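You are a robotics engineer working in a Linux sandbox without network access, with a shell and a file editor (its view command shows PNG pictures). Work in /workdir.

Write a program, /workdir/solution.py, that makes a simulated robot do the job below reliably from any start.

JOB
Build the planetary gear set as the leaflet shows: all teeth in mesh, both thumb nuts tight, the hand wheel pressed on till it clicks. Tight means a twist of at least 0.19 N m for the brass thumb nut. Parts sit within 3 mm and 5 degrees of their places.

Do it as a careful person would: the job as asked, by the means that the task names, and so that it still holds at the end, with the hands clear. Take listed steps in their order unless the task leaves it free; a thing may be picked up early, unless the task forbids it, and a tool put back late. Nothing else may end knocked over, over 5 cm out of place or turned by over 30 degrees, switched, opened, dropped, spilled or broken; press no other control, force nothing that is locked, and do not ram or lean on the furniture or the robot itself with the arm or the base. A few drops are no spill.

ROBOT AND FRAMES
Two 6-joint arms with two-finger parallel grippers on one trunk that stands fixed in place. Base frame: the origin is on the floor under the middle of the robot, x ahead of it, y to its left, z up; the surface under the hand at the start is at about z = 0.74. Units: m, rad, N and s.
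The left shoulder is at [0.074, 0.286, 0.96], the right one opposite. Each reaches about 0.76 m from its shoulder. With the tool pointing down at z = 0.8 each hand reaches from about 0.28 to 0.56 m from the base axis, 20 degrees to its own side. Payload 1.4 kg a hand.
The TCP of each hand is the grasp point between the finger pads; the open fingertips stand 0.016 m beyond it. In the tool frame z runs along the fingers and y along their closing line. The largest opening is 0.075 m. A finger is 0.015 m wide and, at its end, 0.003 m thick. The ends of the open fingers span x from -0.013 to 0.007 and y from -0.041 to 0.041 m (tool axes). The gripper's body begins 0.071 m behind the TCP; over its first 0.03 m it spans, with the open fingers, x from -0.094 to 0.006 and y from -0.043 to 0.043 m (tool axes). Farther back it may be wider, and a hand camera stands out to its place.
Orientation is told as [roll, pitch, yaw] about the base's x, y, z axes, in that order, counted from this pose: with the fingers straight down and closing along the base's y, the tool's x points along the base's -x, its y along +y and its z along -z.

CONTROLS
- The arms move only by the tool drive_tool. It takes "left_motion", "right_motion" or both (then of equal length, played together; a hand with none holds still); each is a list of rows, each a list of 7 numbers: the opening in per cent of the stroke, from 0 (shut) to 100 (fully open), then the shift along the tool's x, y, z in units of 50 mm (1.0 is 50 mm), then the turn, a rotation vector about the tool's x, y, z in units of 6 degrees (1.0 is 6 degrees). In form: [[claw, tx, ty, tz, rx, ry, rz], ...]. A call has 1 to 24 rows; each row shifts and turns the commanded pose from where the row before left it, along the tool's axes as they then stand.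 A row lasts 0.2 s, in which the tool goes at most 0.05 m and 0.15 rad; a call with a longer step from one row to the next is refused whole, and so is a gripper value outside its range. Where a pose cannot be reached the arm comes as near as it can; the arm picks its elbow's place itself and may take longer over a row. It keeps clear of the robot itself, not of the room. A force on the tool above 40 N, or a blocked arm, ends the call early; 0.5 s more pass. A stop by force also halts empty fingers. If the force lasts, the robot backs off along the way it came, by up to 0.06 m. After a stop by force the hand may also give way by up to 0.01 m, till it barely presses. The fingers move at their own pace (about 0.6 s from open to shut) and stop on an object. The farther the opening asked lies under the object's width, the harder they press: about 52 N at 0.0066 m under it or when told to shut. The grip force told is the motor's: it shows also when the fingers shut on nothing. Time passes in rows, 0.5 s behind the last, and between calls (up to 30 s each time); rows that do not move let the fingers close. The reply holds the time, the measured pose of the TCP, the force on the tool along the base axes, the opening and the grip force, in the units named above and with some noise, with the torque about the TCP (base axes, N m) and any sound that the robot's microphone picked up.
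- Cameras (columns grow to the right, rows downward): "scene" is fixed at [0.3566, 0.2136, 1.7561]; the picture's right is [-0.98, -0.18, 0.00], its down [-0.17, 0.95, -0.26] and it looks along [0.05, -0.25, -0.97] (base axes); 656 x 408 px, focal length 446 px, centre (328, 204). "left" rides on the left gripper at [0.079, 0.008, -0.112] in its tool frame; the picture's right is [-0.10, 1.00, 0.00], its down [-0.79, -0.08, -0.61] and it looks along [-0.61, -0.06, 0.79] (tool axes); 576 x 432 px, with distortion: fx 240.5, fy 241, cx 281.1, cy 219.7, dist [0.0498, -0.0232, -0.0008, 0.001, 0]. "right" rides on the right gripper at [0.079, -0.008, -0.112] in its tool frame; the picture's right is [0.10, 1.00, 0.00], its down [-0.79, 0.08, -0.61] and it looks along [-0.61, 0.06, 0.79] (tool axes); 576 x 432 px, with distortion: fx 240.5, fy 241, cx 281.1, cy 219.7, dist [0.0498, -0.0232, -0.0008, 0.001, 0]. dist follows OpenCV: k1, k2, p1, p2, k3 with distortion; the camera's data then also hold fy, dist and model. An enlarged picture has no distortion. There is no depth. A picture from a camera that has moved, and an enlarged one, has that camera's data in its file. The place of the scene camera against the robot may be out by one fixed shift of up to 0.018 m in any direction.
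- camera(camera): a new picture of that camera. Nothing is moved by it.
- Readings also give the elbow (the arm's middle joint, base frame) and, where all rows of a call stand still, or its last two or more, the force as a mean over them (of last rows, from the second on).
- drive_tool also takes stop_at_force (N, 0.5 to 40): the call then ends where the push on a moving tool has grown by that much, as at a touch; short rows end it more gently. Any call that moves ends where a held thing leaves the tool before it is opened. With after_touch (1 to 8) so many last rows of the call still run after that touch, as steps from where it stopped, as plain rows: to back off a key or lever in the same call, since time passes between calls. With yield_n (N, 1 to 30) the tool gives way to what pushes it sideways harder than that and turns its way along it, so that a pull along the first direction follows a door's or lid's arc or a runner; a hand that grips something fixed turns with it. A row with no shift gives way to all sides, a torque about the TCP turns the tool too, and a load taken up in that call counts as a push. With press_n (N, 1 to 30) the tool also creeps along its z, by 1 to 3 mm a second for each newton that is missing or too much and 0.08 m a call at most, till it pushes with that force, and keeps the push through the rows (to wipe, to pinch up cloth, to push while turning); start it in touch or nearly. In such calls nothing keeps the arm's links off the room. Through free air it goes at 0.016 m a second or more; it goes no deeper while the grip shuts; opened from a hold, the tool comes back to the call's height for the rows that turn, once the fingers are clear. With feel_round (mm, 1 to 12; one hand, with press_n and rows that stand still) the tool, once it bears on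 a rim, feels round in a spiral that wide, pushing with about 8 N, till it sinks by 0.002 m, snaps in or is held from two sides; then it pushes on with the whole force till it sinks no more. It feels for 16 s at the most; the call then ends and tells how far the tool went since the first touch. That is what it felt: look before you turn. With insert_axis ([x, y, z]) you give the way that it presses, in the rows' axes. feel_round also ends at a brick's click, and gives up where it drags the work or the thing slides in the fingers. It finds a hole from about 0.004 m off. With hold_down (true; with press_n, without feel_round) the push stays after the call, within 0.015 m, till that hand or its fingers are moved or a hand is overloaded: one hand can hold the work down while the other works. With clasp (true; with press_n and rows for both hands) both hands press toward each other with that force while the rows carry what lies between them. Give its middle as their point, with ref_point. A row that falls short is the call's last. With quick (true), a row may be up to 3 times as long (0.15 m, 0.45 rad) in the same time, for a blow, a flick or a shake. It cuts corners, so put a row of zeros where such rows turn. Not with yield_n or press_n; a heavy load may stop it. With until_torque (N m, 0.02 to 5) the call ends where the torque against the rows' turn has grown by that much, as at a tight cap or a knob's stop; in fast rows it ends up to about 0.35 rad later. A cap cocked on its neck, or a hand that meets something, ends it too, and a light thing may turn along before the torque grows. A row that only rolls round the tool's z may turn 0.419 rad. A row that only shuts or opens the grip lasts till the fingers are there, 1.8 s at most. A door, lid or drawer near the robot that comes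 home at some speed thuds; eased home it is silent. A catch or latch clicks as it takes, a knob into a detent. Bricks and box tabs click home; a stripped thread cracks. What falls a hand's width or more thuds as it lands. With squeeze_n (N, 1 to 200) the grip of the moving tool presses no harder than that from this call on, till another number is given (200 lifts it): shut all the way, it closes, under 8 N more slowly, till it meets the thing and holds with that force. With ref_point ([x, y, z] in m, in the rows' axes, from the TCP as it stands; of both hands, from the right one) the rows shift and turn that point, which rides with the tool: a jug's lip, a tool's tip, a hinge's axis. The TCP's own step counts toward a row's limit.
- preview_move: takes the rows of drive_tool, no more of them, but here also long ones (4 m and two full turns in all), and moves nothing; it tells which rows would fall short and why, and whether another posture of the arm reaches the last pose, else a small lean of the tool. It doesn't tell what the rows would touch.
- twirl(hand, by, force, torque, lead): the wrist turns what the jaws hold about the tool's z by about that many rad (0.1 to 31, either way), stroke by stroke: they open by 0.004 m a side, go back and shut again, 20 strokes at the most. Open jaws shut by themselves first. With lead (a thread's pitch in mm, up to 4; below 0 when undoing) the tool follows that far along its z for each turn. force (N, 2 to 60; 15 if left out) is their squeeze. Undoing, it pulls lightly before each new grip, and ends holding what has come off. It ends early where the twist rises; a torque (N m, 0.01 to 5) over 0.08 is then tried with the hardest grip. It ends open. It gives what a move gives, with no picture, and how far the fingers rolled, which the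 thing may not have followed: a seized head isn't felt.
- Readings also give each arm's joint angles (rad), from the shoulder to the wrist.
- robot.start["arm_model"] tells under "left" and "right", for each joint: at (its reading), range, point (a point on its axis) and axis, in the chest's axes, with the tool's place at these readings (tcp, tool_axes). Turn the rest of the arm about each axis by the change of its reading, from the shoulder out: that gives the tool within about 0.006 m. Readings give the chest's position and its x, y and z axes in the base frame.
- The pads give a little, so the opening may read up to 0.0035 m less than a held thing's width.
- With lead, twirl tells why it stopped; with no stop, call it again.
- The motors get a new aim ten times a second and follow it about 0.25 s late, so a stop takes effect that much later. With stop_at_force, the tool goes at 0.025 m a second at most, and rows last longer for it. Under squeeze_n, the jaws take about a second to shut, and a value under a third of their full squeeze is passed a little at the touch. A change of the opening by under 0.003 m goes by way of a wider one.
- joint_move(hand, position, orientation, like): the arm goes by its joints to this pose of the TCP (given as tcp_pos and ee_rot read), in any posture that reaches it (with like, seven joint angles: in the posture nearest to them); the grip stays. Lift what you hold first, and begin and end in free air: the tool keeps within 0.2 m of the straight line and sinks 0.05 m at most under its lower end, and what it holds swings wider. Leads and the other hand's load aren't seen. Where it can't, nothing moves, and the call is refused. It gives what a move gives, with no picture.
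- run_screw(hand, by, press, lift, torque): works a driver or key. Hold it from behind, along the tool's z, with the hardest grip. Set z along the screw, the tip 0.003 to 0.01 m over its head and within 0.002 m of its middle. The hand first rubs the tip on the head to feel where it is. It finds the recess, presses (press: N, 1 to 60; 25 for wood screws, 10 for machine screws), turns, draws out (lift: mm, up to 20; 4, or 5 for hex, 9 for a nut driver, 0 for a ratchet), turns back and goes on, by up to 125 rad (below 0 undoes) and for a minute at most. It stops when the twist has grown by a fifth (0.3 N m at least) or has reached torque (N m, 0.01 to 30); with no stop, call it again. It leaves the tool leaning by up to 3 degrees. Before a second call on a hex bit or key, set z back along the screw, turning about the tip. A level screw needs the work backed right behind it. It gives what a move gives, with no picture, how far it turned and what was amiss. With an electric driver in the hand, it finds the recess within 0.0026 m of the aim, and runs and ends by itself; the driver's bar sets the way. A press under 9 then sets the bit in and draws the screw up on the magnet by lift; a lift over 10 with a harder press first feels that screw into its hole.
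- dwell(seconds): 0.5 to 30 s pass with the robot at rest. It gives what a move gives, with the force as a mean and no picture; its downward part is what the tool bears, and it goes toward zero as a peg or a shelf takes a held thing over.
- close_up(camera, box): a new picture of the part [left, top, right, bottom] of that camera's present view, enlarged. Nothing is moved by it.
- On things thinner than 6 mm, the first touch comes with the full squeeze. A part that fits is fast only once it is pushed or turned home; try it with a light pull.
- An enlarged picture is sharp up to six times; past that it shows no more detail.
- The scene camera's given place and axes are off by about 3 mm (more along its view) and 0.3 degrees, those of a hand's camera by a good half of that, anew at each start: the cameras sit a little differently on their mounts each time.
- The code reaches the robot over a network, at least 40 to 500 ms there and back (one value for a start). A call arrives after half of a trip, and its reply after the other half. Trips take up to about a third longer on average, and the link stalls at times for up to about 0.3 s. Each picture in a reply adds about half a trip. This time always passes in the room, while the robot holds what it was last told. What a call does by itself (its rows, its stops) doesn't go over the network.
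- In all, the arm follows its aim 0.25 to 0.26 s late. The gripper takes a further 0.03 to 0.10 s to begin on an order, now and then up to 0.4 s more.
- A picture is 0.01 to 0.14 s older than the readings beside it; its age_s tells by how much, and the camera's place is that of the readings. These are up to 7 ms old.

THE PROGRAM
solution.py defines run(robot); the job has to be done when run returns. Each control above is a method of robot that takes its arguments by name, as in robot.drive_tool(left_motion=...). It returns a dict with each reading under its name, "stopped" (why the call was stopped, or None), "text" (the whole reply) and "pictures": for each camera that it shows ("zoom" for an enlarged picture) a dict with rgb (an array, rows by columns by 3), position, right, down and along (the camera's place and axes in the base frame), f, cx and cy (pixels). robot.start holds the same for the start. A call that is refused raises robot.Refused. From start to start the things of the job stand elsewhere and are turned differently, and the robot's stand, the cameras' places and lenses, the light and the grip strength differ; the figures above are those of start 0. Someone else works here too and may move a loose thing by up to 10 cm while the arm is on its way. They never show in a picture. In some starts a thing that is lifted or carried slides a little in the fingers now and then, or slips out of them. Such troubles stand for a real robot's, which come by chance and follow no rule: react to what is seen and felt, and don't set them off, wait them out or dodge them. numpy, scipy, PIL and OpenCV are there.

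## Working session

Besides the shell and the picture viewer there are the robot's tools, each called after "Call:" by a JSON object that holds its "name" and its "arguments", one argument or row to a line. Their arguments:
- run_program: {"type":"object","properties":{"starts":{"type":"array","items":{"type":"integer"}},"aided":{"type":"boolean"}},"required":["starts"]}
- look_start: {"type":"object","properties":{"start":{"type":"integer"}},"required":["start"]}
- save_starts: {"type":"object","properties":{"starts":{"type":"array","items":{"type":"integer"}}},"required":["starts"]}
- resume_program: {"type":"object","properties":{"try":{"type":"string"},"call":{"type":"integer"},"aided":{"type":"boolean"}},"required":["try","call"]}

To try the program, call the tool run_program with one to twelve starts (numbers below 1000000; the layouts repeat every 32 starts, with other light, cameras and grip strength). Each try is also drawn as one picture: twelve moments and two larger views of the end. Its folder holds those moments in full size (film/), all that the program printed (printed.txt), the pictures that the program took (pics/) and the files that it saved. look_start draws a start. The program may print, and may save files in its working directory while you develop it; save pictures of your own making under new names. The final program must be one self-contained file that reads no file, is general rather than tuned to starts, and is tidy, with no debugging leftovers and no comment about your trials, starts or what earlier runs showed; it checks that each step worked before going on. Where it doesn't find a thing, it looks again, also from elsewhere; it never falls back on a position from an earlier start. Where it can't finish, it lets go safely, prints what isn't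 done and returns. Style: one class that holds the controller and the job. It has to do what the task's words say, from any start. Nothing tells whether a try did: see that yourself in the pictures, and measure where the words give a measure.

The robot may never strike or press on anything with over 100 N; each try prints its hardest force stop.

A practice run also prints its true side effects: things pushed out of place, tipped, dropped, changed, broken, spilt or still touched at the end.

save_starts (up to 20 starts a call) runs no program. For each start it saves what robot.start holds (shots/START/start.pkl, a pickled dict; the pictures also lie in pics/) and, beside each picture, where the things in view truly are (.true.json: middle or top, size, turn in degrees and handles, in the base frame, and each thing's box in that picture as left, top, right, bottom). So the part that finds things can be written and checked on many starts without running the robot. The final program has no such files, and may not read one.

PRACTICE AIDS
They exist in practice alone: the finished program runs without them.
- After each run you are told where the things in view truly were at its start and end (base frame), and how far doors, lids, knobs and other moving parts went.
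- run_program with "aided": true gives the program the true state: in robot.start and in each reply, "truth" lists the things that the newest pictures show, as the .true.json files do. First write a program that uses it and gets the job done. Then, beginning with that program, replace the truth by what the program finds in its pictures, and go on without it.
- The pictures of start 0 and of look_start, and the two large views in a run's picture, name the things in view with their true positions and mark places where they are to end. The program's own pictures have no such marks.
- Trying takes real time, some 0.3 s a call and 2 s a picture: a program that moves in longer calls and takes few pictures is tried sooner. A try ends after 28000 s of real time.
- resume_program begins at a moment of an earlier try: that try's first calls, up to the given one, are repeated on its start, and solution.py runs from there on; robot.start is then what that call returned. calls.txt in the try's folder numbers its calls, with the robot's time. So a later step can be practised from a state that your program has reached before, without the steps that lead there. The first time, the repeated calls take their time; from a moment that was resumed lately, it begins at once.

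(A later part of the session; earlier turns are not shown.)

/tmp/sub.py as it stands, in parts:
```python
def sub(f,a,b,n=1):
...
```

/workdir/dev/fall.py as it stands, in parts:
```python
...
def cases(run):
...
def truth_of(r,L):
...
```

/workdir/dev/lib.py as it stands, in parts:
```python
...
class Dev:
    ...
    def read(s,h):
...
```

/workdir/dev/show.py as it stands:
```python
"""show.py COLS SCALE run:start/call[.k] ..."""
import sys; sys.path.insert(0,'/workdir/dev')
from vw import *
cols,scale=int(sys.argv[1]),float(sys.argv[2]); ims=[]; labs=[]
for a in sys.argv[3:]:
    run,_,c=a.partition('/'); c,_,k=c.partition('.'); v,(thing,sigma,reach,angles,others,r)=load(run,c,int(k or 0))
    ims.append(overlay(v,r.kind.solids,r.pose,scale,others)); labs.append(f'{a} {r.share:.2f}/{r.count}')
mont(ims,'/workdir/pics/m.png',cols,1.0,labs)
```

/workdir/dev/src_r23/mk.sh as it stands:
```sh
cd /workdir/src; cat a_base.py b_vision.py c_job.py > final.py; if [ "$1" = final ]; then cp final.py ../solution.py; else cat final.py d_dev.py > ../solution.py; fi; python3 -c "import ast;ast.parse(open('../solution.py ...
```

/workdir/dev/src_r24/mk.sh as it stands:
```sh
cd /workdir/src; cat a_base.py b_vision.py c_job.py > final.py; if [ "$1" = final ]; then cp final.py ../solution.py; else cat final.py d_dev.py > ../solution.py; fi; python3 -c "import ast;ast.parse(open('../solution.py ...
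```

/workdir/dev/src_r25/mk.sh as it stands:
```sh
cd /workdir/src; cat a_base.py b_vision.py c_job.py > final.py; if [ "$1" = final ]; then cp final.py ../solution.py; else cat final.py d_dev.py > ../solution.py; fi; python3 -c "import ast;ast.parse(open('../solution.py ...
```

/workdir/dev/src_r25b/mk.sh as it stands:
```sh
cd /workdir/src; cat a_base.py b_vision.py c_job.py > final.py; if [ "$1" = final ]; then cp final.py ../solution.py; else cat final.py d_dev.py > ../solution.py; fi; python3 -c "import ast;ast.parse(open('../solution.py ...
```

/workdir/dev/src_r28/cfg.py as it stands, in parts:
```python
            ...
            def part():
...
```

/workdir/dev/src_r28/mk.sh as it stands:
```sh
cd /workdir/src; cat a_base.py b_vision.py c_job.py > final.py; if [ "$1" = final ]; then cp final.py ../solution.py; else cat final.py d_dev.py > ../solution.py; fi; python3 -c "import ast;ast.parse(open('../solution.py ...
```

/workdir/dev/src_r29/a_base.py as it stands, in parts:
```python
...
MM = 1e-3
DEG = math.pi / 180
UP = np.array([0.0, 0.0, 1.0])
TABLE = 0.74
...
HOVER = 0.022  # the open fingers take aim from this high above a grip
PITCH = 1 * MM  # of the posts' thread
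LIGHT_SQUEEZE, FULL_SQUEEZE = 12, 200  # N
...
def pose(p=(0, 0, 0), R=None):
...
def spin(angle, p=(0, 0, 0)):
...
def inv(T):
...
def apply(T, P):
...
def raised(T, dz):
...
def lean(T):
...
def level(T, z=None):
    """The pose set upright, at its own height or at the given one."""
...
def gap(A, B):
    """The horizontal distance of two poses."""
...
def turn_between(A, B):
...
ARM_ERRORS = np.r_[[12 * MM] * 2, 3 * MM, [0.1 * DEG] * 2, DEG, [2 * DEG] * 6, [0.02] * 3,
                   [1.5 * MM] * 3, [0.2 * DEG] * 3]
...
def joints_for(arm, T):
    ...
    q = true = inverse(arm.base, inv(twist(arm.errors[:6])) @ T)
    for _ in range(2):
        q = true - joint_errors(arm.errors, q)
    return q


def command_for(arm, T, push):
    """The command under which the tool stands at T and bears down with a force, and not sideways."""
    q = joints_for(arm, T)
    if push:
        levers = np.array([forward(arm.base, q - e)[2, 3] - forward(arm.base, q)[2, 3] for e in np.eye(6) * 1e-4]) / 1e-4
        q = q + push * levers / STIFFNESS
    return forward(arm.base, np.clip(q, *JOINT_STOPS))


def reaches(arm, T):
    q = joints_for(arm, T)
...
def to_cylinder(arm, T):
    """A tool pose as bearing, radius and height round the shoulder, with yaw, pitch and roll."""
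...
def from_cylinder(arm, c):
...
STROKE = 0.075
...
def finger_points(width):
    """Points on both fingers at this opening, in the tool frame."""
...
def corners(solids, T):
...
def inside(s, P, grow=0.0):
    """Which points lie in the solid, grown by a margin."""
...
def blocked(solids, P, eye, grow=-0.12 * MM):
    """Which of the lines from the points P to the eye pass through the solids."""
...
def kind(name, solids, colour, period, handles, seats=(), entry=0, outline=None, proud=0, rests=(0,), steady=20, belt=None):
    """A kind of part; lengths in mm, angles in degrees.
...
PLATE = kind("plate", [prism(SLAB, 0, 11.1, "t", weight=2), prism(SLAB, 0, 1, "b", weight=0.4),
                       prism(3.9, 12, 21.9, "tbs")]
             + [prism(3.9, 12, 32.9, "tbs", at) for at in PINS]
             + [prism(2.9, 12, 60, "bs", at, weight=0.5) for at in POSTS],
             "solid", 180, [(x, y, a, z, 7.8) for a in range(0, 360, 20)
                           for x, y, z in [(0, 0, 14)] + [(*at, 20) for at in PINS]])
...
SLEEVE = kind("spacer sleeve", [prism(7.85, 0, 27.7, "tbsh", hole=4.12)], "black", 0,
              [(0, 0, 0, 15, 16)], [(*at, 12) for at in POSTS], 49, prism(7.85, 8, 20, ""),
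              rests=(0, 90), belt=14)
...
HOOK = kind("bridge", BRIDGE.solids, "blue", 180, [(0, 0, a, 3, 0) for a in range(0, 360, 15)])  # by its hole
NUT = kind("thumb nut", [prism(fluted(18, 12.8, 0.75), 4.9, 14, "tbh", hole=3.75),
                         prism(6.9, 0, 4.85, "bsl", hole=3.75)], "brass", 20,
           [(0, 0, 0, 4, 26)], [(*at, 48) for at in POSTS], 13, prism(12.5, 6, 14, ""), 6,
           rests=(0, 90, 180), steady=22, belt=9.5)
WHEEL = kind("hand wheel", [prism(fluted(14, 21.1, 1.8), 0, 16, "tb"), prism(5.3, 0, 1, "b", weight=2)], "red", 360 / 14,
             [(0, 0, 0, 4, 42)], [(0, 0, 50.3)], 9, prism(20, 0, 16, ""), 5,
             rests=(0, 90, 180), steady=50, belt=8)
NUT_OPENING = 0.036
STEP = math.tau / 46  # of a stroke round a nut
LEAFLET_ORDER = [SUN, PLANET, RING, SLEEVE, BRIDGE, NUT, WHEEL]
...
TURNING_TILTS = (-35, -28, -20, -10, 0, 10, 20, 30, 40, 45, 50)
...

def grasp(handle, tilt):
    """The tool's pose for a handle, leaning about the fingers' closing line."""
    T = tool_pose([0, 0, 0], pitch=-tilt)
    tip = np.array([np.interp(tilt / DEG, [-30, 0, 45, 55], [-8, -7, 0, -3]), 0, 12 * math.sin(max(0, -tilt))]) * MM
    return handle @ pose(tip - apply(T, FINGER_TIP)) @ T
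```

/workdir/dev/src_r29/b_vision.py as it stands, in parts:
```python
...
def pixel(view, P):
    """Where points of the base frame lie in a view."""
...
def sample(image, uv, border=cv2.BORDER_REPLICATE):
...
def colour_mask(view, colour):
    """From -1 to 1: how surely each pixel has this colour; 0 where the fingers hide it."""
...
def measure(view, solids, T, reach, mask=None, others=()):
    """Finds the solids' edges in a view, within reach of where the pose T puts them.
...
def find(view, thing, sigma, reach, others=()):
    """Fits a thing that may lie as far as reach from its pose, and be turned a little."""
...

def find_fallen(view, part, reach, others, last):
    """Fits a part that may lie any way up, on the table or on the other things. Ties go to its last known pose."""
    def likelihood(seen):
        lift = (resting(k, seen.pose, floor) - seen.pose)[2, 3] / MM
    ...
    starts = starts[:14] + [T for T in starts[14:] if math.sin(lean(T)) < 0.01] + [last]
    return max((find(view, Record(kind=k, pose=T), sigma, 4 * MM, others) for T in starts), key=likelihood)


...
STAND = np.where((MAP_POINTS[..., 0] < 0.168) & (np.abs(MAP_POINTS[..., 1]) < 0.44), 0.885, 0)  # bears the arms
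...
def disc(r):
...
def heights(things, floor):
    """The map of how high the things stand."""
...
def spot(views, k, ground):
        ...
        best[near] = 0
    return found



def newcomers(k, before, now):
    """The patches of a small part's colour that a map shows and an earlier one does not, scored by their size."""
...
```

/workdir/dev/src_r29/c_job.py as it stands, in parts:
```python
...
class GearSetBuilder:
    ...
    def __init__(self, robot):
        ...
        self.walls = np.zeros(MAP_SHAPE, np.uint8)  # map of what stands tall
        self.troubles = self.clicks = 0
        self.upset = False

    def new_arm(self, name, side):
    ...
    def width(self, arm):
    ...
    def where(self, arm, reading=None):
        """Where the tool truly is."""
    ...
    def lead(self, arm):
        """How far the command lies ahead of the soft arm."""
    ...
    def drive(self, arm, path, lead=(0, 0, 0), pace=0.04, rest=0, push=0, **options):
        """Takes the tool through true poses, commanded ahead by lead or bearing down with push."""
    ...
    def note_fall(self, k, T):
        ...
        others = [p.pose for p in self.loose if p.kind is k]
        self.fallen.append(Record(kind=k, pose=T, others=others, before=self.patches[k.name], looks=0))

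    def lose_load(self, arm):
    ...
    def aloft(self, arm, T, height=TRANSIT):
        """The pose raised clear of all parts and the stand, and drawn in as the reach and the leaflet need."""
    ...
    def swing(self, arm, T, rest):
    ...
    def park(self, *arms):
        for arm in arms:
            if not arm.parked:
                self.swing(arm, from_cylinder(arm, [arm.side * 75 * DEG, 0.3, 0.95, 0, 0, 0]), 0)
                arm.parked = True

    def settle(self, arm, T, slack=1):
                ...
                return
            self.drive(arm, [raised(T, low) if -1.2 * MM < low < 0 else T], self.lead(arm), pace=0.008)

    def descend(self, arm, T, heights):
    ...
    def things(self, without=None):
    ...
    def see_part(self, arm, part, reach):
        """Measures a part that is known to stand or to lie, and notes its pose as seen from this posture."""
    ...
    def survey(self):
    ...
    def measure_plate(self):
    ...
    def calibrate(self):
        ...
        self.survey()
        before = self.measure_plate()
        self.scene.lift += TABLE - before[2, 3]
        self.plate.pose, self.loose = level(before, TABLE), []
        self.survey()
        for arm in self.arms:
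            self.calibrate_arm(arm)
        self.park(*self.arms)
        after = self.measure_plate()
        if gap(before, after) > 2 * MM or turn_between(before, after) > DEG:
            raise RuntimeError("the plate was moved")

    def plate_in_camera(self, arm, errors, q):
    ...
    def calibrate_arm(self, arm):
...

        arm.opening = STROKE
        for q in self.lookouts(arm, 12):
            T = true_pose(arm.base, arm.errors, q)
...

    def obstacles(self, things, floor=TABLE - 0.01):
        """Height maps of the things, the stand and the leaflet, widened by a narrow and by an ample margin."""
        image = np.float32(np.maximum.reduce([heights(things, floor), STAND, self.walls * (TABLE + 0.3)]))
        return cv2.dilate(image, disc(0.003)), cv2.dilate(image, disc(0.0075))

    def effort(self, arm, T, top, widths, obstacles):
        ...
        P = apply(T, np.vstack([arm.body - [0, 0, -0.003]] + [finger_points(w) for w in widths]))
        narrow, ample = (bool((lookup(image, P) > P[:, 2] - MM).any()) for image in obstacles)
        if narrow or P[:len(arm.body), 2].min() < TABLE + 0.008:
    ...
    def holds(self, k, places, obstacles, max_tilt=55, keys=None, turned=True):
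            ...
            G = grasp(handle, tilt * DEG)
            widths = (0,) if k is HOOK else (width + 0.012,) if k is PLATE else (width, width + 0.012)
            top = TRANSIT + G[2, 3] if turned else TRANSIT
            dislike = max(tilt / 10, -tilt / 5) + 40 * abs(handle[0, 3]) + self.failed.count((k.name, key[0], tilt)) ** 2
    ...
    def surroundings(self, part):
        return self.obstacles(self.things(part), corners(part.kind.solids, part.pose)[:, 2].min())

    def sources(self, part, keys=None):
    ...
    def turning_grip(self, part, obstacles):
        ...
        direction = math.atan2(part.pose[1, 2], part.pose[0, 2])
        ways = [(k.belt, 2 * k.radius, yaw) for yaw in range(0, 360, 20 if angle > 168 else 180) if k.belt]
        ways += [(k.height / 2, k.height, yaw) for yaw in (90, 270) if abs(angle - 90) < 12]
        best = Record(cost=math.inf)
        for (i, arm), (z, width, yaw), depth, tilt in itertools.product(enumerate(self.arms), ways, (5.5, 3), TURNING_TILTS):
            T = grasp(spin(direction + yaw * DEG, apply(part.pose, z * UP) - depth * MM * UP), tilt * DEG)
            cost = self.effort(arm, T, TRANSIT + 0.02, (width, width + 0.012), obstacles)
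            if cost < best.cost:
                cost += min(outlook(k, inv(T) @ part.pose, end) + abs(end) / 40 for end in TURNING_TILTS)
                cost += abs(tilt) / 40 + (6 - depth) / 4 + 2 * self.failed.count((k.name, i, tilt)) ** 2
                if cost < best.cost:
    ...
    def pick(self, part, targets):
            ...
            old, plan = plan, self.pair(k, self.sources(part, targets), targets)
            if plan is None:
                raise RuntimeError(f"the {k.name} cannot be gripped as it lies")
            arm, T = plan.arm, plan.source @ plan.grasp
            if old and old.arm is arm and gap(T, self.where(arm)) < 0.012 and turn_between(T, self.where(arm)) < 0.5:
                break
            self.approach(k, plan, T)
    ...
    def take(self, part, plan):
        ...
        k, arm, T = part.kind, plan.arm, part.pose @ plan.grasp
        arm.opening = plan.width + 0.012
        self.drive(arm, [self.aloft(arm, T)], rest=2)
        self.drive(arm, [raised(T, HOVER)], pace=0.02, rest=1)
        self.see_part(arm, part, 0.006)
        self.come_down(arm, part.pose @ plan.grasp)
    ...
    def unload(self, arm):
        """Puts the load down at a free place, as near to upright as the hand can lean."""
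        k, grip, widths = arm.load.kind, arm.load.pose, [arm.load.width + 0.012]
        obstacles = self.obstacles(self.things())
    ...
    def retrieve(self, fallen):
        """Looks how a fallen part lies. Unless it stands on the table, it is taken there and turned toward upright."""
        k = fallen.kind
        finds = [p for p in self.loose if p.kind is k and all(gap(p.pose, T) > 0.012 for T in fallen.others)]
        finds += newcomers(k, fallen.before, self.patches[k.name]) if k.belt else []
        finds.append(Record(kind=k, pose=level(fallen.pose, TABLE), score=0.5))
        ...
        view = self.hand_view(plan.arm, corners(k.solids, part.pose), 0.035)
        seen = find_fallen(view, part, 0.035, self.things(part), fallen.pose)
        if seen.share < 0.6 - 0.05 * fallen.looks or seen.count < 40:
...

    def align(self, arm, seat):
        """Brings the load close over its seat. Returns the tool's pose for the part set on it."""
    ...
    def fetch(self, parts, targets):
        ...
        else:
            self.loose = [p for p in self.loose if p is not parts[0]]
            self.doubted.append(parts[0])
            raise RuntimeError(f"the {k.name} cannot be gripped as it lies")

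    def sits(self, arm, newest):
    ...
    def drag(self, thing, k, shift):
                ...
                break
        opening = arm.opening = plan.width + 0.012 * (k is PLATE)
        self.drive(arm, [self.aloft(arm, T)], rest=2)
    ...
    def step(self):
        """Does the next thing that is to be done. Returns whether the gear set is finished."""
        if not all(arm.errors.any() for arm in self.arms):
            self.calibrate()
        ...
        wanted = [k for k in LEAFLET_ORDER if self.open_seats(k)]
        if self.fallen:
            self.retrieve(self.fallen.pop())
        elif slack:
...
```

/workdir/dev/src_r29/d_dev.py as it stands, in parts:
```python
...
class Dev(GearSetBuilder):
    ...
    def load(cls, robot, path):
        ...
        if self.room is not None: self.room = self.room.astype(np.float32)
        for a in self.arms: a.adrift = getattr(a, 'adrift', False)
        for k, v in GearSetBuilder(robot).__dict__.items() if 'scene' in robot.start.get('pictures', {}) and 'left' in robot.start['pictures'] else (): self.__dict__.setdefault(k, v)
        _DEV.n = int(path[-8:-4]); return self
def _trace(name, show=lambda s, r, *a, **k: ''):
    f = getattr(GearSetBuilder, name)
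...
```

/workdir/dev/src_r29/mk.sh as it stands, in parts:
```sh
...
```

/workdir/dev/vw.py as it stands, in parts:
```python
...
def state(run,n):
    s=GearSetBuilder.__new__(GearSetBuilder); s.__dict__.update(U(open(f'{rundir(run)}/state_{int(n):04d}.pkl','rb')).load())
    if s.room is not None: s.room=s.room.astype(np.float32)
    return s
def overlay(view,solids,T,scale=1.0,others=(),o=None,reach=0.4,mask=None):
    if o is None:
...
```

```bash
cd /workdir; cat > /tmp/t1.py <<'EOF'
import sys; sys.path.insert(0,'/workdir/dev')
from vw import *
s=state('29:130',995); print(s.failed)
for n in (133,984):
    s=state('29:130',n)
    for a in s.arms:
        if not a.parked:
            T=s.where(a); f=s.fallen[-1]
            print(n,a.name,'w',s.width(a),'cyl',to_cylinder(a,T)[3:]/DEG,'tip z',apply(T,finger_points(0.026))[:,2].min(),'nut in tool',(inv(T)@f.pose@pose(NUT.belt*UP))[:3,3]*1e3)
for tilt in (-35,-28,-20,-10,0,20,40,45,50):
    for depth in (5.5,3):
        G=grasp(spin(0,(4.5-depth)*MM*UP),tilt*DEG); P=apply(G,finger_points(0.026))
        print(tilt,depth,'lowest %.1f'%(P[:,2].min()*1e3),'belt centre in tool',apply(inv(G),4.5*MM*UP)*1e3, 'rim lo/hi',apply(inv(G),[0,0,0])*1e3,apply(inv(G),9*MM*UP)*1e3)
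EOF
python3 /tmp/t1.py; python3 dev/show.py 3 0.9 29:140/875 29:140/903 29:140/913
```

```text
[('thumb nut', 1, 0), ('thumb nut', 1, 50), None, None, ('thumb nut', 0, -35), None, ('sun gear', 0, 0), ('ring gear', 0, 0), ('thumb nut', 1, 0), ('thumb nut', 1, 50), ('thumb nut', 1, 10)]
133 right w 0.0 cyl [ 28.8 -50.8  -1.1] tip z 0.7416384876088178 nut in tool [ 1.8  1.1 16.3]
984 right w 0.0 cyl [ 68.3 -49.8   1.5] tip z 0.7429066910316215 nut in tool [ 0.4  2.9 19.2]
-35 5.5 lowest -1.0 belt centre in tool [-0.3  0.  12.5] rim lo/hi [-2.9  0.  16.2] [2.2 0.  8.9]
-35 3 lowest 1.5 belt centre in tool [-1.8  0.  14.6] rim lo/hi [-4.4  0.  18.3] [ 0.8  0.  10.9]
-28 5.5 lowest -1.0 belt centre in tool [-0.1  0.  12.4] rim lo/hi [-2.2  0.  16.4] [2.  0.  8.4]
-28 3 lowest 1.5 belt centre in tool [-1.2  0.  14.6] rim lo/hi [-3.4  0.  18.6] [ 0.9  0.  10.6]
-20 5.5 lowest -1.0 belt centre in tool [ 0.3  0.  12.1] rim lo/hi [-1.3  0.  16.3] [1.8 0.  7.8]
-20 3 lowest 1.5 belt centre in tool [-0.6  0.  14.4] rim lo/hi [-2.1  0.  18.6] [ 1.   0.  10.2]
-10 5.5 lowest -1.0 belt centre in tool [ 0.4  0.  11.4] rim lo/hi [-0.4  0.  15.8] [1.2 0.  6.9]
-10 3 lowest 1.5 belt centre in tool [-0.1  0.  13.8] rim lo/hi [-0.8  0.  18.3] [0.7 0.  9.4]
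0 5.5 lowest -1.0 belt centre in tool [ 0.   0.  10.5] rim lo/hi [ 0.  0. 15.] [0. 0. 6.]
0 3 lowest 1.5 belt centre in tool [ 0.  0. 13.] rim lo/hi [ 0.   0.  17.5] [0.  0.  8.5]
20 5.5 lowest -1.0 belt centre in tool [ 1.5  0.  12.2] rim lo/hi [ 3.   0.  16.4] [-0.1  0.   7.9]
20 3 lowest 1.5 belt centre in tool [ 2.3  0.  14.5] rim lo/hi [ 3.9  0.  18.7] [ 0.8  0.  10.3]
40 5.5 lowest -1.0 belt centre in tool [ 2.9  0.  12.3] rim lo/hi [ 5.8  0.  15.7] [-0.   0.   8.8]
40 3 lowest 1.5 belt centre in tool [ 4.5  0.  14.2] rim lo/hi [ 7.4  0.  17.6] [ 1.6  0.  10.8]
45 5.5 lowest -1.0 belt centre in tool [ 3.1  0.  12.1] rim lo/hi [ 6.3  0.  15.3] [-0.1  0.   8.9]
45 3 lowest 1.5 belt centre in tool [ 4.9  0.  13.9] rim lo/hi [ 8.1  0.  17.1] [ 1.7  0.  10.7]
50 5.5 lowest -1.0 belt centre in tool [ 1.8  0.  13.6] rim lo/hi [ 5.3  0.  16.5] [-1.6  0.  10.7]
50 3 lowest 1.5 belt centre in tool [ 3.7  0.  15.2] rim lo/hi [ 7.2  0.  18.1] [ 0.3  0.  12.3]
```

View /workdir/pics/m.png

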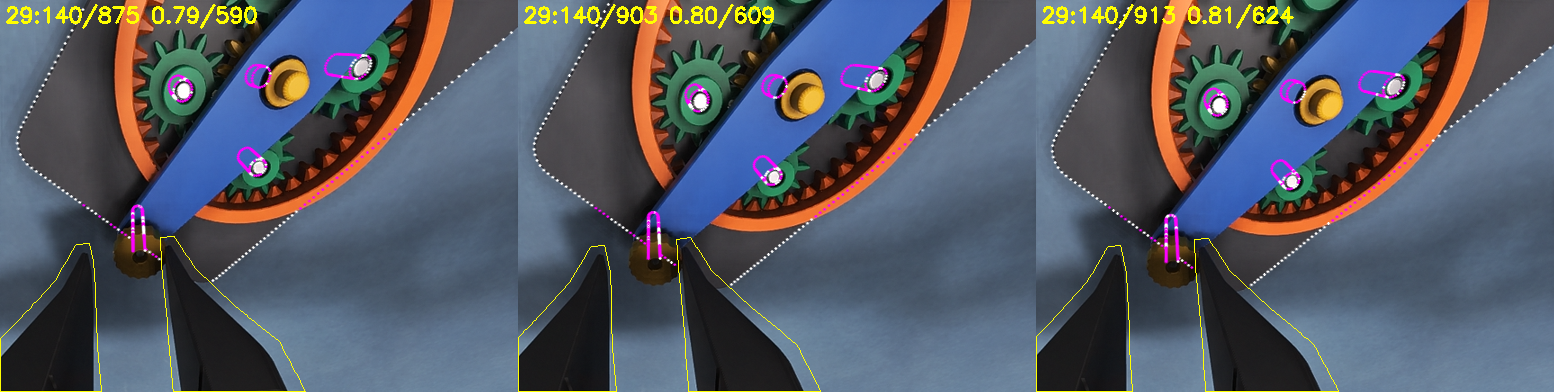

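```bash
cd /workdir; cat > dev/plaus.py <<'EOF'
import sys; sys.path.insert(0,'/workdir/dev')
from fall import *
def core(k):
    g=np.mgrid[-0.1:0.1:0.002,-0.07:0.07:0.002,0.001:0.05:0.002].reshape(3,-1).T
    P=g[np.any([inside(s,g,-0.8*MM) for s in k.solids],0)]
    return P[::max(1,len(P)//300)]
CORE={k.name:core(k) for k in LEAFLET_ORDER}
for d in sorted(glob.glob('/workdir/runs/02[689]_start*')):
    run=d.split('/')[-1].replace('_start',':')
    try: cs=list(cases(run))
    except Exception as e: continue
    for n,(thing,_,reach,axis,others,r),L in cs:
        if r.share<0.44: continue
        k=r.kind
        if k not in (NUT,SLEEVE,WHEEL) : continue
        try: v,_=load(run,n)
        except Exception: continue
        off,t=truth_of(r,L); P=apply(r.pose,CORE[k.name]); eye=v.pose[:3,3]
        sunk=np.any([inside(s,apply(inv(o.pose),P),-MM) for o in others for s in o.kind.solids],0)
        hid=np.any([blocked(o.kind.solids,apply(inv(o.pose),P),apply(inv(o.pose),eye)) for o in others],0)
        m=sample(colour_mask(v,k.colour),pixel(v,P)[None])[0][~hid]
        e=measure(v,k.solids,r.pose,0.8*MM,colour_mask(v,k.colour),others)
        good=np.linalg.norm(off)<19 and abs(t-lean(r.pose)/DEG)<20 or (k is SLEEVE and np.linalg.norm(off)<19 and abs(180-t-lean(r.pose)/DEG)<20)
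        print('OK ' if good else 'BAD',k.name[:5],run,n,'%.2f/%d'%(r.share,r.count),'sunk %.2f hid %.2f cover %.2f outline %.2f'%(sunk.mean(),hid.mean(),(m>0).mean() if len(m) else -1,(e.found>0.3).mean() if e else -1))
EOF
python3 dev/plaus.py 2>&1 | sort -k2,2 -k1,1 | awk '{print $1,$2,$3,$4,$5,$7,$9,$11,$13}' | pr -2 -t -w 150
```

```text
OK hand 028:100 384 0.99/184 0.00 0.00 1.00 0.88			   OK space 029:138 654 0.95/94 0.00 0.07 0.94 0.96
OK hand 028:100 412 0.96/153 0.00 0.00 1.00 0.92			   OK space 029:142 498 0.57/55 0.00 0.04 0.78 0.38
OK hand 028:100 441 0.99/156 0.00 0.00 0.91 0.76			   OK space 029:142 509 0.52/61 0.08 0.31 0.97 0.71
OK hand 028:105 424 0.99/136 0.01 0.03 1.00 1.00			   OK space 029:142 564 0.54/61 0.11 0.47 0.99 0.71
OK hand 028:105 453 0.97/153 0.00 0.00 0.93 0.75			   OK space 029:142 566 0.93/96 0.00 0.15 0.96 0.84
OK hand 028:107 564 0.99/187 0.00 0.00 1.00 0.91			   OK thumb 028:100 277 0.98/231 0.00 0.00 1.00 0.99
OK hand 028:107 593 0.99/190 0.00 0.00 0.99 0.99			   OK thumb 028:100 498 0.97/279 0.00 0.00 0.99 0.80
OK hand 028:107 617 1.00/157 0.00 0.00 0.93 0.89			   OK thumb 028:100 525 0.95/250 0.00 0.00 0.90 0.98
OK hand 028:109 456 0.92/177 0.00 0.00 1.00 0.89			   OK thumb 028:100 554 0.98/232 0.00 0.00 1.00 0.99
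OK hand 028:109 483 1.00/161 0.00 0.00 1.00 1.00			   OK thumb 028:100 790 0.97/277 0.00 0.00 0.99 0.72
OK hand 028:109 509 0.99/154 0.00 0.00 0.91 0.71			   OK thumb 028:100 816 0.97/279 0.00 0.00 0.99 0.76
OK hand 028:110 152 0.97/188 0.00 0.00 1.00 1.00			   OK thumb 028:100 844 0.92/240 0.00 0.00 1.00 0.97
OK hand 028:110 181 0.96/154 0.00 0.00 1.00 0.78			   OK thumb 028:100 873 0.98/231 0.00 0.00 1.00 0.99
OK hand 028:110 211 1.00/155 0.00 0.00 0.96 0.95			   OK thumb 028:100 879 0.99/234 0.00 0.00 1.00 0.99
OK hand 028:110 591 0.96/151 0.00 0.00 1.00 1.00			   OK thumb 028:105 174 0.99/236 0.00 0.00 1.00 0.99
OK hand 028:98 361 0.97/184 0.00 0.00 1.00 0.81				   OK thumb 028:105 534 0.99/245 0.00 0.00 1.00 1.00
OK hand 028:98 389 0.99/159 0.00 0.00 1.00 0.99				   OK thumb 028:105 826 0.99/230 0.00 0.00 1.00 1.00
OK hand 028:98 417 1.00/159 0.00 0.00 0.93 0.83				   OK thumb 028:105 854 0.93/267 0.00 0.00 0.99 0.67
OK space 028:100 177 0.87/132 0.00 0.00 1.00 0.89			   OK thumb 028:105 882 0.83/217 0.00 0.00 1.00 0.98
OK space 028:100 204 0.89/135 0.00 0.00 1.00 1.00			   OK thumb 028:105 912 0.99/235 0.00 0.00 1.00 0.99
OK space 028:100 301 0.93/143 0.00 0.00 0.99 0.81			   OK thumb 028:107 123 1.00/236 0.00 0.00 1.00 1.00
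OK space 028:100 327 0.93/142 0.00 0.00 1.00 0.94			   OK thumb 028:107 315 0.99/284 0.00 0.00 0.99 0.87
OK space 028:100 465 0.91/139 0.00 0.00 1.00 0.96			   OK thumb 028:107 344 0.93/241 0.00 0.00 1.00 0.99
OK space 028:100 640 0.93/143 0.00 0.00 1.00 0.96			   OK thumb 028:107 376 0.99/232 0.00 0.00 1.00 0.98
OK space 028:100 668 0.96/146 0.00 0.00 1.00 0.95			   OK thumb 028:107 653 0.92/265 0.00 0.00 0.99 0.70
OK space 028:105 200 0.83/127 0.00 0.00 0.96 0.72			   OK thumb 028:107 682 0.92/237 0.00 0.00 1.00 0.99
OK space 028:105 227 0.97/148 0.00 0.00 1.00 1.00			   OK thumb 028:107 709 0.99/233 0.00 0.00 1.00 0.99
OK space 028:105 256 0.98/149 0.00 0.00 1.00 0.93			   OK thumb 028:109 227 0.93/266 0.00 0.00 0.99 0.68
OK space 028:105 479 0.98/149 0.00 0.00 0.96 1.00			   OK thumb 028:109 261 0.89/229 0.00 0.00 1.00 1.00
OK space 028:105 507 0.97/148 0.00 0.00 1.00 0.84			   OK thumb 028:109 293 0.97/229 0.00 0.00 1.00 0.97
OK space 028:107 206 0.97/144 0.00 0.00 1.00 0.66			   OK thumb 028:109 557 0.98/231 0.00 0.00 1.00 0.99
OK space 028:107 238 0.63/96 0.00 0.00 0.92 0.58			   OK thumb 028:109 744 0.95/268 0.00 0.00 0.92 0.99
OK space 028:107 265 0.92/140 0.00 0.00 1.00 0.81			   OK thumb 028:109 771 0.94/258 0.00 0.00 1.00 1.00
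OK space 028:107 433 0.73/94 0.00 0.00 1.00 0.41			   OK thumb 028:109 797 1.00/236 0.00 0.00 1.00 0.95
OK space 028:107 444 0.70/90 0.00 0.00 1.00 0.39			   OK thumb 028:110 261 0.86/242 0.00 0.00 1.00 1.00
OK space 028:107 466 0.75/97 0.00 0.00 1.00 0.37			   OK thumb 028:110 290 0.92/237 0.00 0.00 1.00 0.99
OK space 028:107 477 0.70/90 0.00 0.00 1.00 0.42			   OK thumb 028:110 315 0.96/229 0.00 0.00 1.00 0.99
OK space 028:107 510 0.70/90 0.00 0.00 1.00 0.40			   OK thumb 028:110 321 0.96/228 0.00 0.00 1.00 0.99
OK space 028:109 121 0.98/149 0.00 0.00 1.00 0.94			   OK thumb 028:110 511 0.97/226 0.00 0.00 1.00 1.00
OK space 028:109 321 0.95/145 0.00 0.00 1.00 0.70			   OK thumb 028:110 750 0.73/189 0.00 0.00 1.00 0.92
OK space 028:109 349 0.95/144 0.00 0.00 1.00 0.73			   OK thumb 028:110 811 0.56/145 0.00 0.00 1.00 0.95
OK space 028:109 534 0.98/149 0.00 0.00 0.83 0.89			   OK thumb 028:110 841 0.93/239 0.00 0.00 1.00 0.99
OK space 028:109 604 0.70/89 0.00 0.00 1.00 1.00			   OK thumb 028:110 867 0.98/233 0.00 0.00 1.00 0.99
OK space 028:109 633 0.98/149 0.00 0.00 1.00 0.97			   OK thumb 028:98 142 0.93/239 0.00 0.00 1.00 0.99
OK space 028:109 820 0.86/130 0.00 0.00 1.00 0.90			   OK thumb 028:98 170 0.89/232 0.00 0.00 0.96 0.96
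OK space 028:109 94 0.94/143 0.00 0.00 1.00 0.96			   OK thumb 028:98 196 0.96/226 0.00 0.00 1.00 0.98
OK space 028:110 234 0.86/131 0.00 0.00 1.00 0.91			   OK thumb 028:98 523 0.97/228 0.00 0.00 1.00 0.97
OK space 028:110 536 0.93/140 0.00 0.00 1.00 0.98			   OK thumb 028:98 551 1.00/236 0.00 0.00 1.00 0.99
OK space 028:110 702 0.88/112 0.00 0.00 0.92 0.74			   OK thumb 028:98 740 0.87/237 0.00 0.00 1.00 1.00
OK space 028:98 443 0.95/140 0.00 0.00 1.00 0.77			   OK thumb 028:98 766 0.92/241 0.00 0.00 0.85 0.94
OK space 028:98 472 0.96/146 0.00 0.00 1.00 0.67			   OK thumb 028:98 795 0.97/229 0.00 0.00 1.00 0.99
OK space 028:98 498 0.95/145 0.00 0.00 1.00 0.95			   OK thumb 029:128 609 1.00/233 0.00 0.00 1.00 1.00
OK space 028:98 659 0.97/148 0.00 0.00 0.96 0.95			   OK thumb 029:128 676 0.98/233 0.00 0.00 1.00 0.99
OK space 028:98 686 0.98/149 0.00 0.00 1.00 0.97			   OK thumb 029:128 866 0.99/248 0.00 0.00 1.00 1.00
OK space 028:98 819 0.97/148 0.00 0.00 1.00 0.99			   OK thumb 029:129 770 0.95/191 0.00 0.01 0.96 0.99
OK space 029:129 416 0.87/132 0.00 0.00 1.00 0.95			   OK thumb 029:129 798 0.98/232 0.00 0.00 1.00 1.00
OK space 029:136 449 0.91/138 0.00 0.00 0.99 0.70			   OK thumb 029:130 1005 0.94/222 0.05 0.09 1.00 0.92
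OK space 029:138 555 0.95/133 0.00 0.00 0.95 0.85			   OK thumb 029:130 1015 0.95/229 0.02 0.07 1.00 0.97
OK space 029:138 566 0.88/107 0.00 0.00 1.00 0.65			   OK thumb 029:130 1025 0.98/110 0.06 0.57 1.00 0.93
OK space 029:138 577 0.92/140 0.00 0.00 0.97 0.76			   OK thumb 029:130 120 0.92/264 0.00 0.00 0.99 0.71
OK space 029:138 588 0.94/113 0.00 0.01 0.98 0.86			   OK thumb 029:130 143 0.91/262 0.00 0.00 0.99 0.77
OK space 029:138 599 0.92/108 0.00 0.03 0.99 0.78			   OK thumb 029:130 167 0.90/258 0.00 0.00 0.99 0.77
OK space 029:138 610 0.90/127 0.00 0.00 0.98 0.88			   OK thumb 029:130 194 0.93/242 0.00 0.00 1.00 0.99
OK space 029:138 621 0.96/101 0.00 0.00 0.92 0.92			   OK thumb 029:130 218 0.97/278 0.00 0.00 0.99 0.68
OK space 029:138 632 0.78/100 0.00 0.00 0.96 0.82			   OK thumb 029:130 232 0.94/273 0.00 0.00 0.99 0.73
OK space 029:138 643 0.90/108 0.00 0.00 0.99 0.81			   OK thumb 029:130 259 0.97/278 0.00 0.00 0.99 0.72
OK thumb 029:130 286 0.92/239 0.00 0.00 1.00 0.99			   BAD space 029:138 544 0.53/55 0.00 0.04 0.83 0.28
OK thumb 029:130 975 0.92/261 0.00 0.00 1.00 0.96			   BAD space 029:142 520 0.47/70 0.00 0.00 0.88 0.41
OK thumb 029:130 995 0.95/232 0.02 0.07 1.00 0.93			   BAD space 029:142 531 0.54/61 0.00 0.00 0.83 0.39
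OK thumb 029:133 601 0.97/222 0.00 0.00 1.00 1.00			   BAD space 029:142 553 0.54/62 0.00 0.03 0.89 0.42
OK thumb 029:136 573 0.96/228 0.00 0.00 1.00 0.99			   BAD thumb 028:109 198 0.87/205 0.00 0.00 1.00 0.93
OK thumb 029:137 659 0.95/272 0.00 0.00 1.00 0.92			   BAD thumb 028:110 761 0.59/141 0.00 0.00 1.00 0.86
OK thumb 029:137 688 0.92/265 0.00 0.00 0.99 0.71			   BAD thumb 028:110 774 0.56/138 0.00 0.00 1.00 0.86
OK thumb 029:137 715 0.89/229 0.00 0.00 1.00 0.99			   BAD thumb 028:110 787 0.56/134 0.00 0.00 1.00 0.88
OK thumb 029:137 746 0.99/232 0.00 0.00 1.00 0.98			   BAD thumb 028:110 799 0.58/162 0.00 0.00 1.00 0.79
BAD space 028:105 620 0.52/42 0.21 0.28 0.17 0.07			   BAD thumb 029:128 600 0.65/153 0.00 0.00 1.00 0.53
BAD space 028:105 631 0.53/44 0.29 0.37 0.11 0.05			   BAD thumb 029:128 639 0.45/107 0.00 0.00 0.99 0.38
BAD space 028:105 642 0.51/48 0.23 0.29 0.19 0.21			   BAD thumb 029:128 648 0.60/168 0.00 0.00 1.00 0.50
BAD space 028:105 653 0.55/41 0.27 0.36 0.13 0.02			   BAD thumb 029:131 616 0.89/81 0.70 0.94 0.24 1.00
BAD space 028:105 664 0.60/45 0.38 0.43 0.09 0.15			   BAD thumb 029:131 625 0.78/178 0.00 0.00 0.79 0.70
BAD space 028:105 675 0.45/50 0.03 0.05 0.19 0.11			   BAD thumb 029:131 636 0.78/180 0.00 0.00 0.75 0.68
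BAD space 028:105 688 0.46/50 0.01 0.02 0.22 0.09			   BAD thumb 029:131 659 0.77/189 0.00 0.00 0.74 0.68
BAD space 028:105 701 0.59/44 0.36 0.42 0.11 0.17			   BAD thumb 029:131 673 0.82/223 0.00 0.00 0.75 0.78
BAD space 028:105 712 0.46/44 0.08 0.14 0.19 0.10			   BAD thumb 029:131 687 0.74/157 0.00 0.00 0.91 0.72
BAD space 028:107 402 0.69/88 0.00 0.00 1.00 0.49			   BAD thumb 029:131 696 0.70/152 0.00 0.00 0.88 0.70
BAD space 028:107 455 0.48/62 0.00 0.00 0.92 0.28			   BAD thumb 029:131 705 0.70/189 0.00 0.00 0.87 0.74
BAD space 028:107 488 0.46/71 0.00 0.00 0.81 0.23			   BAD thumb 029:131 719 0.82/207 0.00 0.00 0.81 0.75
BAD space 028:107 499 0.53/68 0.00 0.00 0.94 0.22			   BAD thumb 029:131 733 0.77/210 0.00 0.00 0.83 0.76
BAD space 028:110 616 0.48/50 0.35 0.42 0.81 0.35			   BAD thumb 029:131 744 0.76/186 0.00 0.00 0.85 0.77
BAD space 028:110 629 0.45/68 0.00 0.00 0.99 0.67			   BAD thumb 029:131 765 0.73/198 0.00 0.00 0.82 0.81
BAD space 029:138 533 0.49/68 0.00 0.00 0.89 0.42
```

```bash
cd /workdir; cat > /tmp/e1.py <<'EOF'
exec(open('dev/sub.py').read())
sub(A,'NUT_OPENING = 0.036','NUT_OPENING = 0.042')
sub(A,'[-30, 0, 45, 55], [-8, -7, 0, -3])','[-30, 0, 45, 50, 55], [-8, -7, 0.5, 1, -3])')
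sub(A,'PITCH = 1 * MM','MARGIN = 3 * MM  # that the fingers keep from other things, where there is room\nPITCH = 1 * MM')
sub(B,'''def find_fallen(view, part, reach, others, last):
    """Fits a part that may lie any way up, on the table or on the other things. Ties go to its last known pose."""
''','''def credibility(view, seen, others):
    """The share of a fitted part's body that stands free of the other things, and has its colour where it shows."""
    k = seen.kind
    P = np.random.default_rng(0).uniform([-k.radius, -k.radius, 0], [k.radius, k.radius, k.height], (1000, 3))
    P = apply(seen.pose, P[np.any([inside(s, P, -0.8 * MM) for s in k.solids], 0)])
    coloured, free = sample(colour_mask(view, k.colour), pixel(view, P)[None])[0] >= 0, True
    for other in others:
        Q, eye = apply(inv(other.pose), P), apply(inv(other.pose), view.pose[:3, 3])
        coloured |= blocked(other.kind.solids, Q, eye)
        free &= ~np.any([inside(s, Q, -MM) for s in other.kind.solids], 0)
    return float(np.mean(coloured & free))


def find_fallen(view, part, reach, others, last):
    """Fits a part that may lie any way up, on the table or on the other things. Ties go to its last known pose."""
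''')
sub(B,'''    return max((find(view, Record(kind=k, pose=T), sigma, 4 * MM, others) for T in starts), key=likelihood)
''','''    fits = [find(view, Record(kind=k, pose=T), sigma, 4 * MM, others) for T in starts]
    for seen in fits:
        seen.share *= min(1, credibility(view, seen, others) / 0.93) ** 2
    return max(fits, key=likelihood)
''')
sub(B,'''    return found



def newcomers''','''    return found


def newcomers''')
sub(C,'''        self.troubles = self.clicks = 0
        self.upset = False
''','''        self.margin = MARGIN  # for the next grip
        self.troubles = self.clicks = 0
        self.calibrated = self.upset = False
''')
sub(C,'''        self.fallen.append(Record(kind=k, pose=T, others=others, before=self.patches[k.name], looks=0))
''','''        self.fallen = [f for f in self.fallen if f.kind is not k or gap(f.pose, T) > 0.03]
        self.fallen.append(Record(kind=k, pose=T, others=others, before=self.patches[k.name], tries=0))
''')
sub(C,'''        for arm in arms:
            if not arm.parked:
                self.swing(arm, from_cylinder(arm, [arm.side * 75 * DEG, 0.3, 0.95, 0, 0, 0]), 0)
''','''        """Swings arms aside, and out of the scene camera's view if that looks in from their side."""
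        for arm in arms:
            if not arm.parked:
                bearing = 105 if self.scene.picture["position"][1] * arm.side > 0.4 else 75
                self.swing(arm, from_cylinder(arm, [arm.side * bearing * DEG, 0.3, 0.95, 0, 0, 0]), 0)
''')
sub(C,'''            self.drive(arm, [raised(T, low) if -1.2 * MM < low < 0 else T], self.lead(arm), pace=0.008)
''','''            sideways = low > -1.2 * MM and (low < 0 or min(low, gap(here, T)) > 3 * MM)
            self.drive(arm, [raised(T, low) if sideways else T], self.lead(arm), pace=0.008)
''')
sub(C,'''        before = self.measure_plate()
        self.scene.lift += TABLE - before[2, 3]
        self.plate.pose, self.loose = level(before, TABLE), []
        self.survey()
        for arm in self.arms:
            self.calibrate_arm(arm)
        self.park(*self.arms)
        after = self.measure_plate()
        if gap(before, after) > 2 * MM or turn_between(before, after) > DEG:
            raise RuntimeError("the plate was moved")
''','''        for _ in range(2):
            before = self.measure_plate()
            self.scene.lift += TABLE - before[2, 3]
            self.plate.pose = level(before, TABLE)
        self.loose = []
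        self.survey()
        self.plate.pose = level(before, TABLE)
        for arm in self.arms:
            self.calibrate_arm(arm)
        self.park(*self.arms)
        after = self.measure_plate()
        if gap(before, after) > 4 * MM or turn_between(before, after) > 2 * DEG:
            raise RuntimeError("the plate was moved")
        self.calibrated = True
''')
sub(C,'''        arm.opening = STROKE
        for q in self.lookouts(arm, 12):''','''        arm.opening, arm.errors = STROKE, np.zeros(len(ARM_ERRORS))
        for q in self.lookouts(arm, 12):''')
sub(C,'if not all(arm.errors.any() for arm in self.arms):','if not self.calibrated:')
sub(C,'''    def obstacles(self, things, floor=TABLE - 0.01):
        """Height maps of the things, the stand and the leaflet, widened by a narrow and by an ample margin."""
        image = np.float32(np.maximum.reduce([heights(things, floor), STAND, self.walls * (TABLE + 0.3)]))
        return cv2.dilate(image, disc(0.003)), cv2.dilate(image, disc(0.0075))
''','''    def obstacles(self, things, floor=TABLE - 0.01, margin=MARGIN):
        """Height maps of the things, the stand and the leaflet, widened by the margin and by an ample one."""
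        image = np.float32(np.maximum.reduce([heights(things, floor), STAND, self.walls * (TABLE + 0.3)]))
        return Record(maps=[cv2.dilate(image, disc(r)) for r in (margin, 0.0075)], margin=margin)
''')
sub(C,'for image in obstacles)','for image in obstacles.maps)')
sub(C,'''            widths = (0,) if k is HOOK else (width + 0.012,) if k is PLATE else (width, width + 0.012)
''','''            opening = opening_for(width, obstacles.margin)
            widths = (0,) if k is HOOK else (opening,) if k is PLATE else (width, opening)
''')
sub(C,'''        return self.obstacles(self.things(part), corners(part.kind.solids, part.pose)[:, 2].min())
''','''        """The obstacles to a grip on a part. The finger tips may just touch what it lies on."""
        return self.obstacles(self.things(part), corners(part.kind.solids, part.pose)[:, 2].min() - 2.5 * MM, self.margin)
''')
sub(C,'range(0, 360, 20 if angle > 168 else 180)','range(0, 360, 10 if angle > 168 else 180)')
sub(C,'''        for (i, arm), (z, width, yaw), depth, tilt in itertools.product(enumerate(self.arms), ways, (5.5, 3), TURNING_TILTS):
''','''        for i, (z, width, yaw), depth, tilt in itertools.product(range(2), ways, (5.5, 3.5, 2), TURNING_TILTS):
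            arm = self.arms[i]
''')
sub(C,'(width, width + 0.012), obstacles)','(width, opening_for(width, obstacles.margin)), obstacles)')
sub(C,'abs(tilt) / 40 + (6 - depth) / 4 +','abs(tilt) / 40 + (6 - depth) ** 2 / 4 +')
sub(A,'''def grasp(handle, tilt):''','''def opening_for(width, margin=MARGIN):
    return width + 0.006 + 2 * margin


def grasp(handle, tilt):''')
sub(C,'''            if plan is None:
                raise RuntimeError(f"the {k.name} cannot be gripped as it lies")
            arm, T = plan.arm, plan.source @ plan.grasp
''','''            if plan is None:
                self.loose.append(Record(kind=k, pose=level(part.pose), score=1.05))
                raise RuntimeError(f"the {k.name} needs another grip")
            arm, T = plan.arm, plan.source @ plan.grasp
''')
sub(C,'''        arm.opening = plan.width + 0.012
        self.drive(arm, [self.aloft(arm, T)], rest=2)
        self.drive(arm, [raised(T, HOVER)], pace=0.02, rest=1)
        self.see_part''','''        arm.opening, self.margin = opening_for(plan.width, self.margin), MARGIN
        self.drive(arm, [self.aloft(arm, T)], rest=2)
        self.drive(arm, [raised(T, HOVER)], pace=0.02, rest=1)
        self.see_part''')
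sub(C,'arm.load.pose, [arm.load.width + 0.012]','arm.load.pose, [opening_for(arm.load.width)]')
sub(C,'opening = arm.opening = plan.width + 0.012 * (k is PLATE)','opening = arm.opening = opening_for(plan.width) if k is PLATE else 0')
s=open(C).read(); a=s.index('        seen = find_fallen(view, part, 0.035'); b=s.index('    def align(')
s=s[:a]+'''        seen = find_fallen(view, part, 0.035, self.things(), fallen.pose)
        if seen.share < 0.64 - 0.04 * fallen.tries or seen.count < 40:
            self.doubted.append(part)
            raise RuntimeError(f"the {k.name} is not where it fell")
        fallen.pose = part.pose = seen.pose if lean(seen.pose) > 5 * DEG else level(seen.pose)
        if lean(part.pose) < DEG and part.pose[2, 3] < TABLE + 0.006:
            self.loose.append(Record(kind=k, pose=part.pose, score=1))
        elif lean(part.pose) < 30 * DEG and (sources := self.sources(part)):
            self.pick(part, sources)
        elif (plan := self.turning_grip(part, self.surroundings(part))).cost < math.inf:
            self.approach(k, plan, part.pose @ plan.grasp)
            self.see_part(plan.arm, part, 0.015)
            self.take(part, plan)
        elif near := [p for p in self.loose if gap(p.pose, part.pose) < p.kind.radius + 0.06 and self.sources(p)]:
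            self.set_aside(min(near, key=lambda p: gap(p.pose, part.pose) - p.kind.radius))
            return
        else:
            self.margin = 0
            raise RuntimeError(f"the {k.name} cannot be gripped as it has fallen")
        self.fallen = [f for f in self.fallen if f is not fallen]

'''+s[b:]
open(C,'w').write(s)
sub(C,'''        k = fallen.kind
        finds =''','''        k = fallen.kind
        fallen.tries += 1
        finds =''')
sub(C,'''        if self.fallen:
            self.retrieve(self.fallen.pop())''','''        self.fallen = [f for f in self.fallen if f.tries < 5]
        if self.fallen:
            self.retrieve(self.fallen[-1])''')
sub(C,'''        else:
            self.loose = [p for p in self.loose if p is not parts[0]]
            self.doubted.append(parts[0])
''','''        elif self.margin:
            self.margin = 0
        else:
            self.loose = [p for p in self.loose if p is not parts[0]]
            self.doubted.append(parts[0])
''')
sub(D,"        for a in self.arms: a.adrift = getattr(a, 'adrift', False)\n","        for a in self.arms: a.adrift = getattr(a, 'adrift', False)\n        self.__dict__.setdefault('margin', MARGIN); self.__dict__.setdefault('calibrated', True)\n        for f in self.fallen: f.__dict__.setdefault('tries', 0)\n")
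sub('/workdir/dev/vw.py',"    if s.room is not None: s.room=s.room.astype(np.float32)\n","    if s.room is not None: s.room=s.room.astype(np.float32)\n    s.__dict__.setdefault('margin',MARGIN)\n")
EOF
python3 /tmp/e1.py && sh src/mk.sh && cat > /tmp/t2.py <<'EOF'
import sys,time; sys.path.insert(0,'/workdir/dev')
from vw import *
for run,n,c in (('29:130',995,995),('29:130',1005,1005),('29:130',1025,1025),('29:130',984,975),('29:130',133,120),('29:138',555,555),('29:138',566,566),('29:138',577,577),('29:138',588,588),('29:138',599,599)):
    s=state(run,n); s.failed=[]
    v,args=load(run,c); r=args[-1]; part=Record(kind=r.kind,pose=r.pose)
    s.loose=[p for p in s.loose if p.kind is not r.kind or gap(p.pose,r.pose)>0.02]
    for s.margin in (MARGIN,0):
        t0=time.time(); p=s.turning_grip(part,s.surroundings(part))
        if p.cost<math.inf:
            T=part.pose@p.grasp
            print(run,n,s.margin,'cost %.1f'%p.cost,p.key,'w',p.width,to_cylinder(p.arm,T)[3:]/DEG,'tip %.1f'%(apply(T,finger_points(0.03))[:,2].min()*1e3),'low %.1f'%(corners(r.kind.solids,r.pose)[:,2].min()*1e3),'%.1fs'%(time.time()-t0))
        else: print(run,n,s.margin,'none')
EOF
python3 /tmp/t2.py
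```

```text
29:130 995 0.003 none
29:130 995 0 cost 45.7 (1, None, 50) w 0.0256 [ 73.1 -50.   -0. ] tip 743.1 low 741.9 1.0s
29:130 1005 0.003 none
29:130 1005 0 cost 48.5 (1, None, 50) w 0.0256 [ 76.2 -50.   -0. ] tip 744.3 low 741.6 1.1s
29:130 1025 0.003 none
29:130 1025 0 cost 48.5 (1, None, 50) w 0.0256 [ 75.2 -50.   -0. ] tip 744.1 low 741.3 1.1s
29:130 984 0.003 cost 44.4 (1, None, -35) w 0.0256 [-101.3   35.     0. ] tip 740.8 low 741.5 1.3s
29:130 984 0 cost 44.1 (1, None, -35) w 0.0256 [-81.3  35.    0. ] tip 740.8 low 741.5 1.1s
29:130 133 0.003 cost 40.3 (1, None, 50) w 0.0256 [ 17.1 -50.    0. ] tip 740.1 low 740.8 2.2s
29:130 133 0 cost 40.3 (1, None, 50) w 0.0256 [ 17.1 -50.    0. ] tip 740.1 low 740.8 2.3s
29:138 555 0.003 none
29:138 555 0 cost 41.3 (0, None, 10) w 0.0277 [-91.6 -10.   -0. ] tip 766.9 low 764.6 0.2s
29:138 566 0.003 none
29:138 566 0 cost 43.4 (1, None, 50) w 0.0277 [  9.7 -50.    0. ] tip 768.0 low 763.5 0.2s
29:138 577 0.003 none
29:138 577 0 cost 41.3 (0, None, 10) w 0.0277 [-90.8 -10.    0. ] tip 767.1 low 764.6 0.2s
29:138 588 0.003 none
29:138 588 0 cost 45.7 (1, None, 45) w 0.0277 [  8.4 -45.   -0. ] tip 768.5 low 762.5 0.2s
29:138 599 0.003 none
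29:138 599 0 cost 45.8 (1, None, 50) w 0.0277 [ 10.1 -50.    0. ] tip 768.2 low 762.0 0.2s
```

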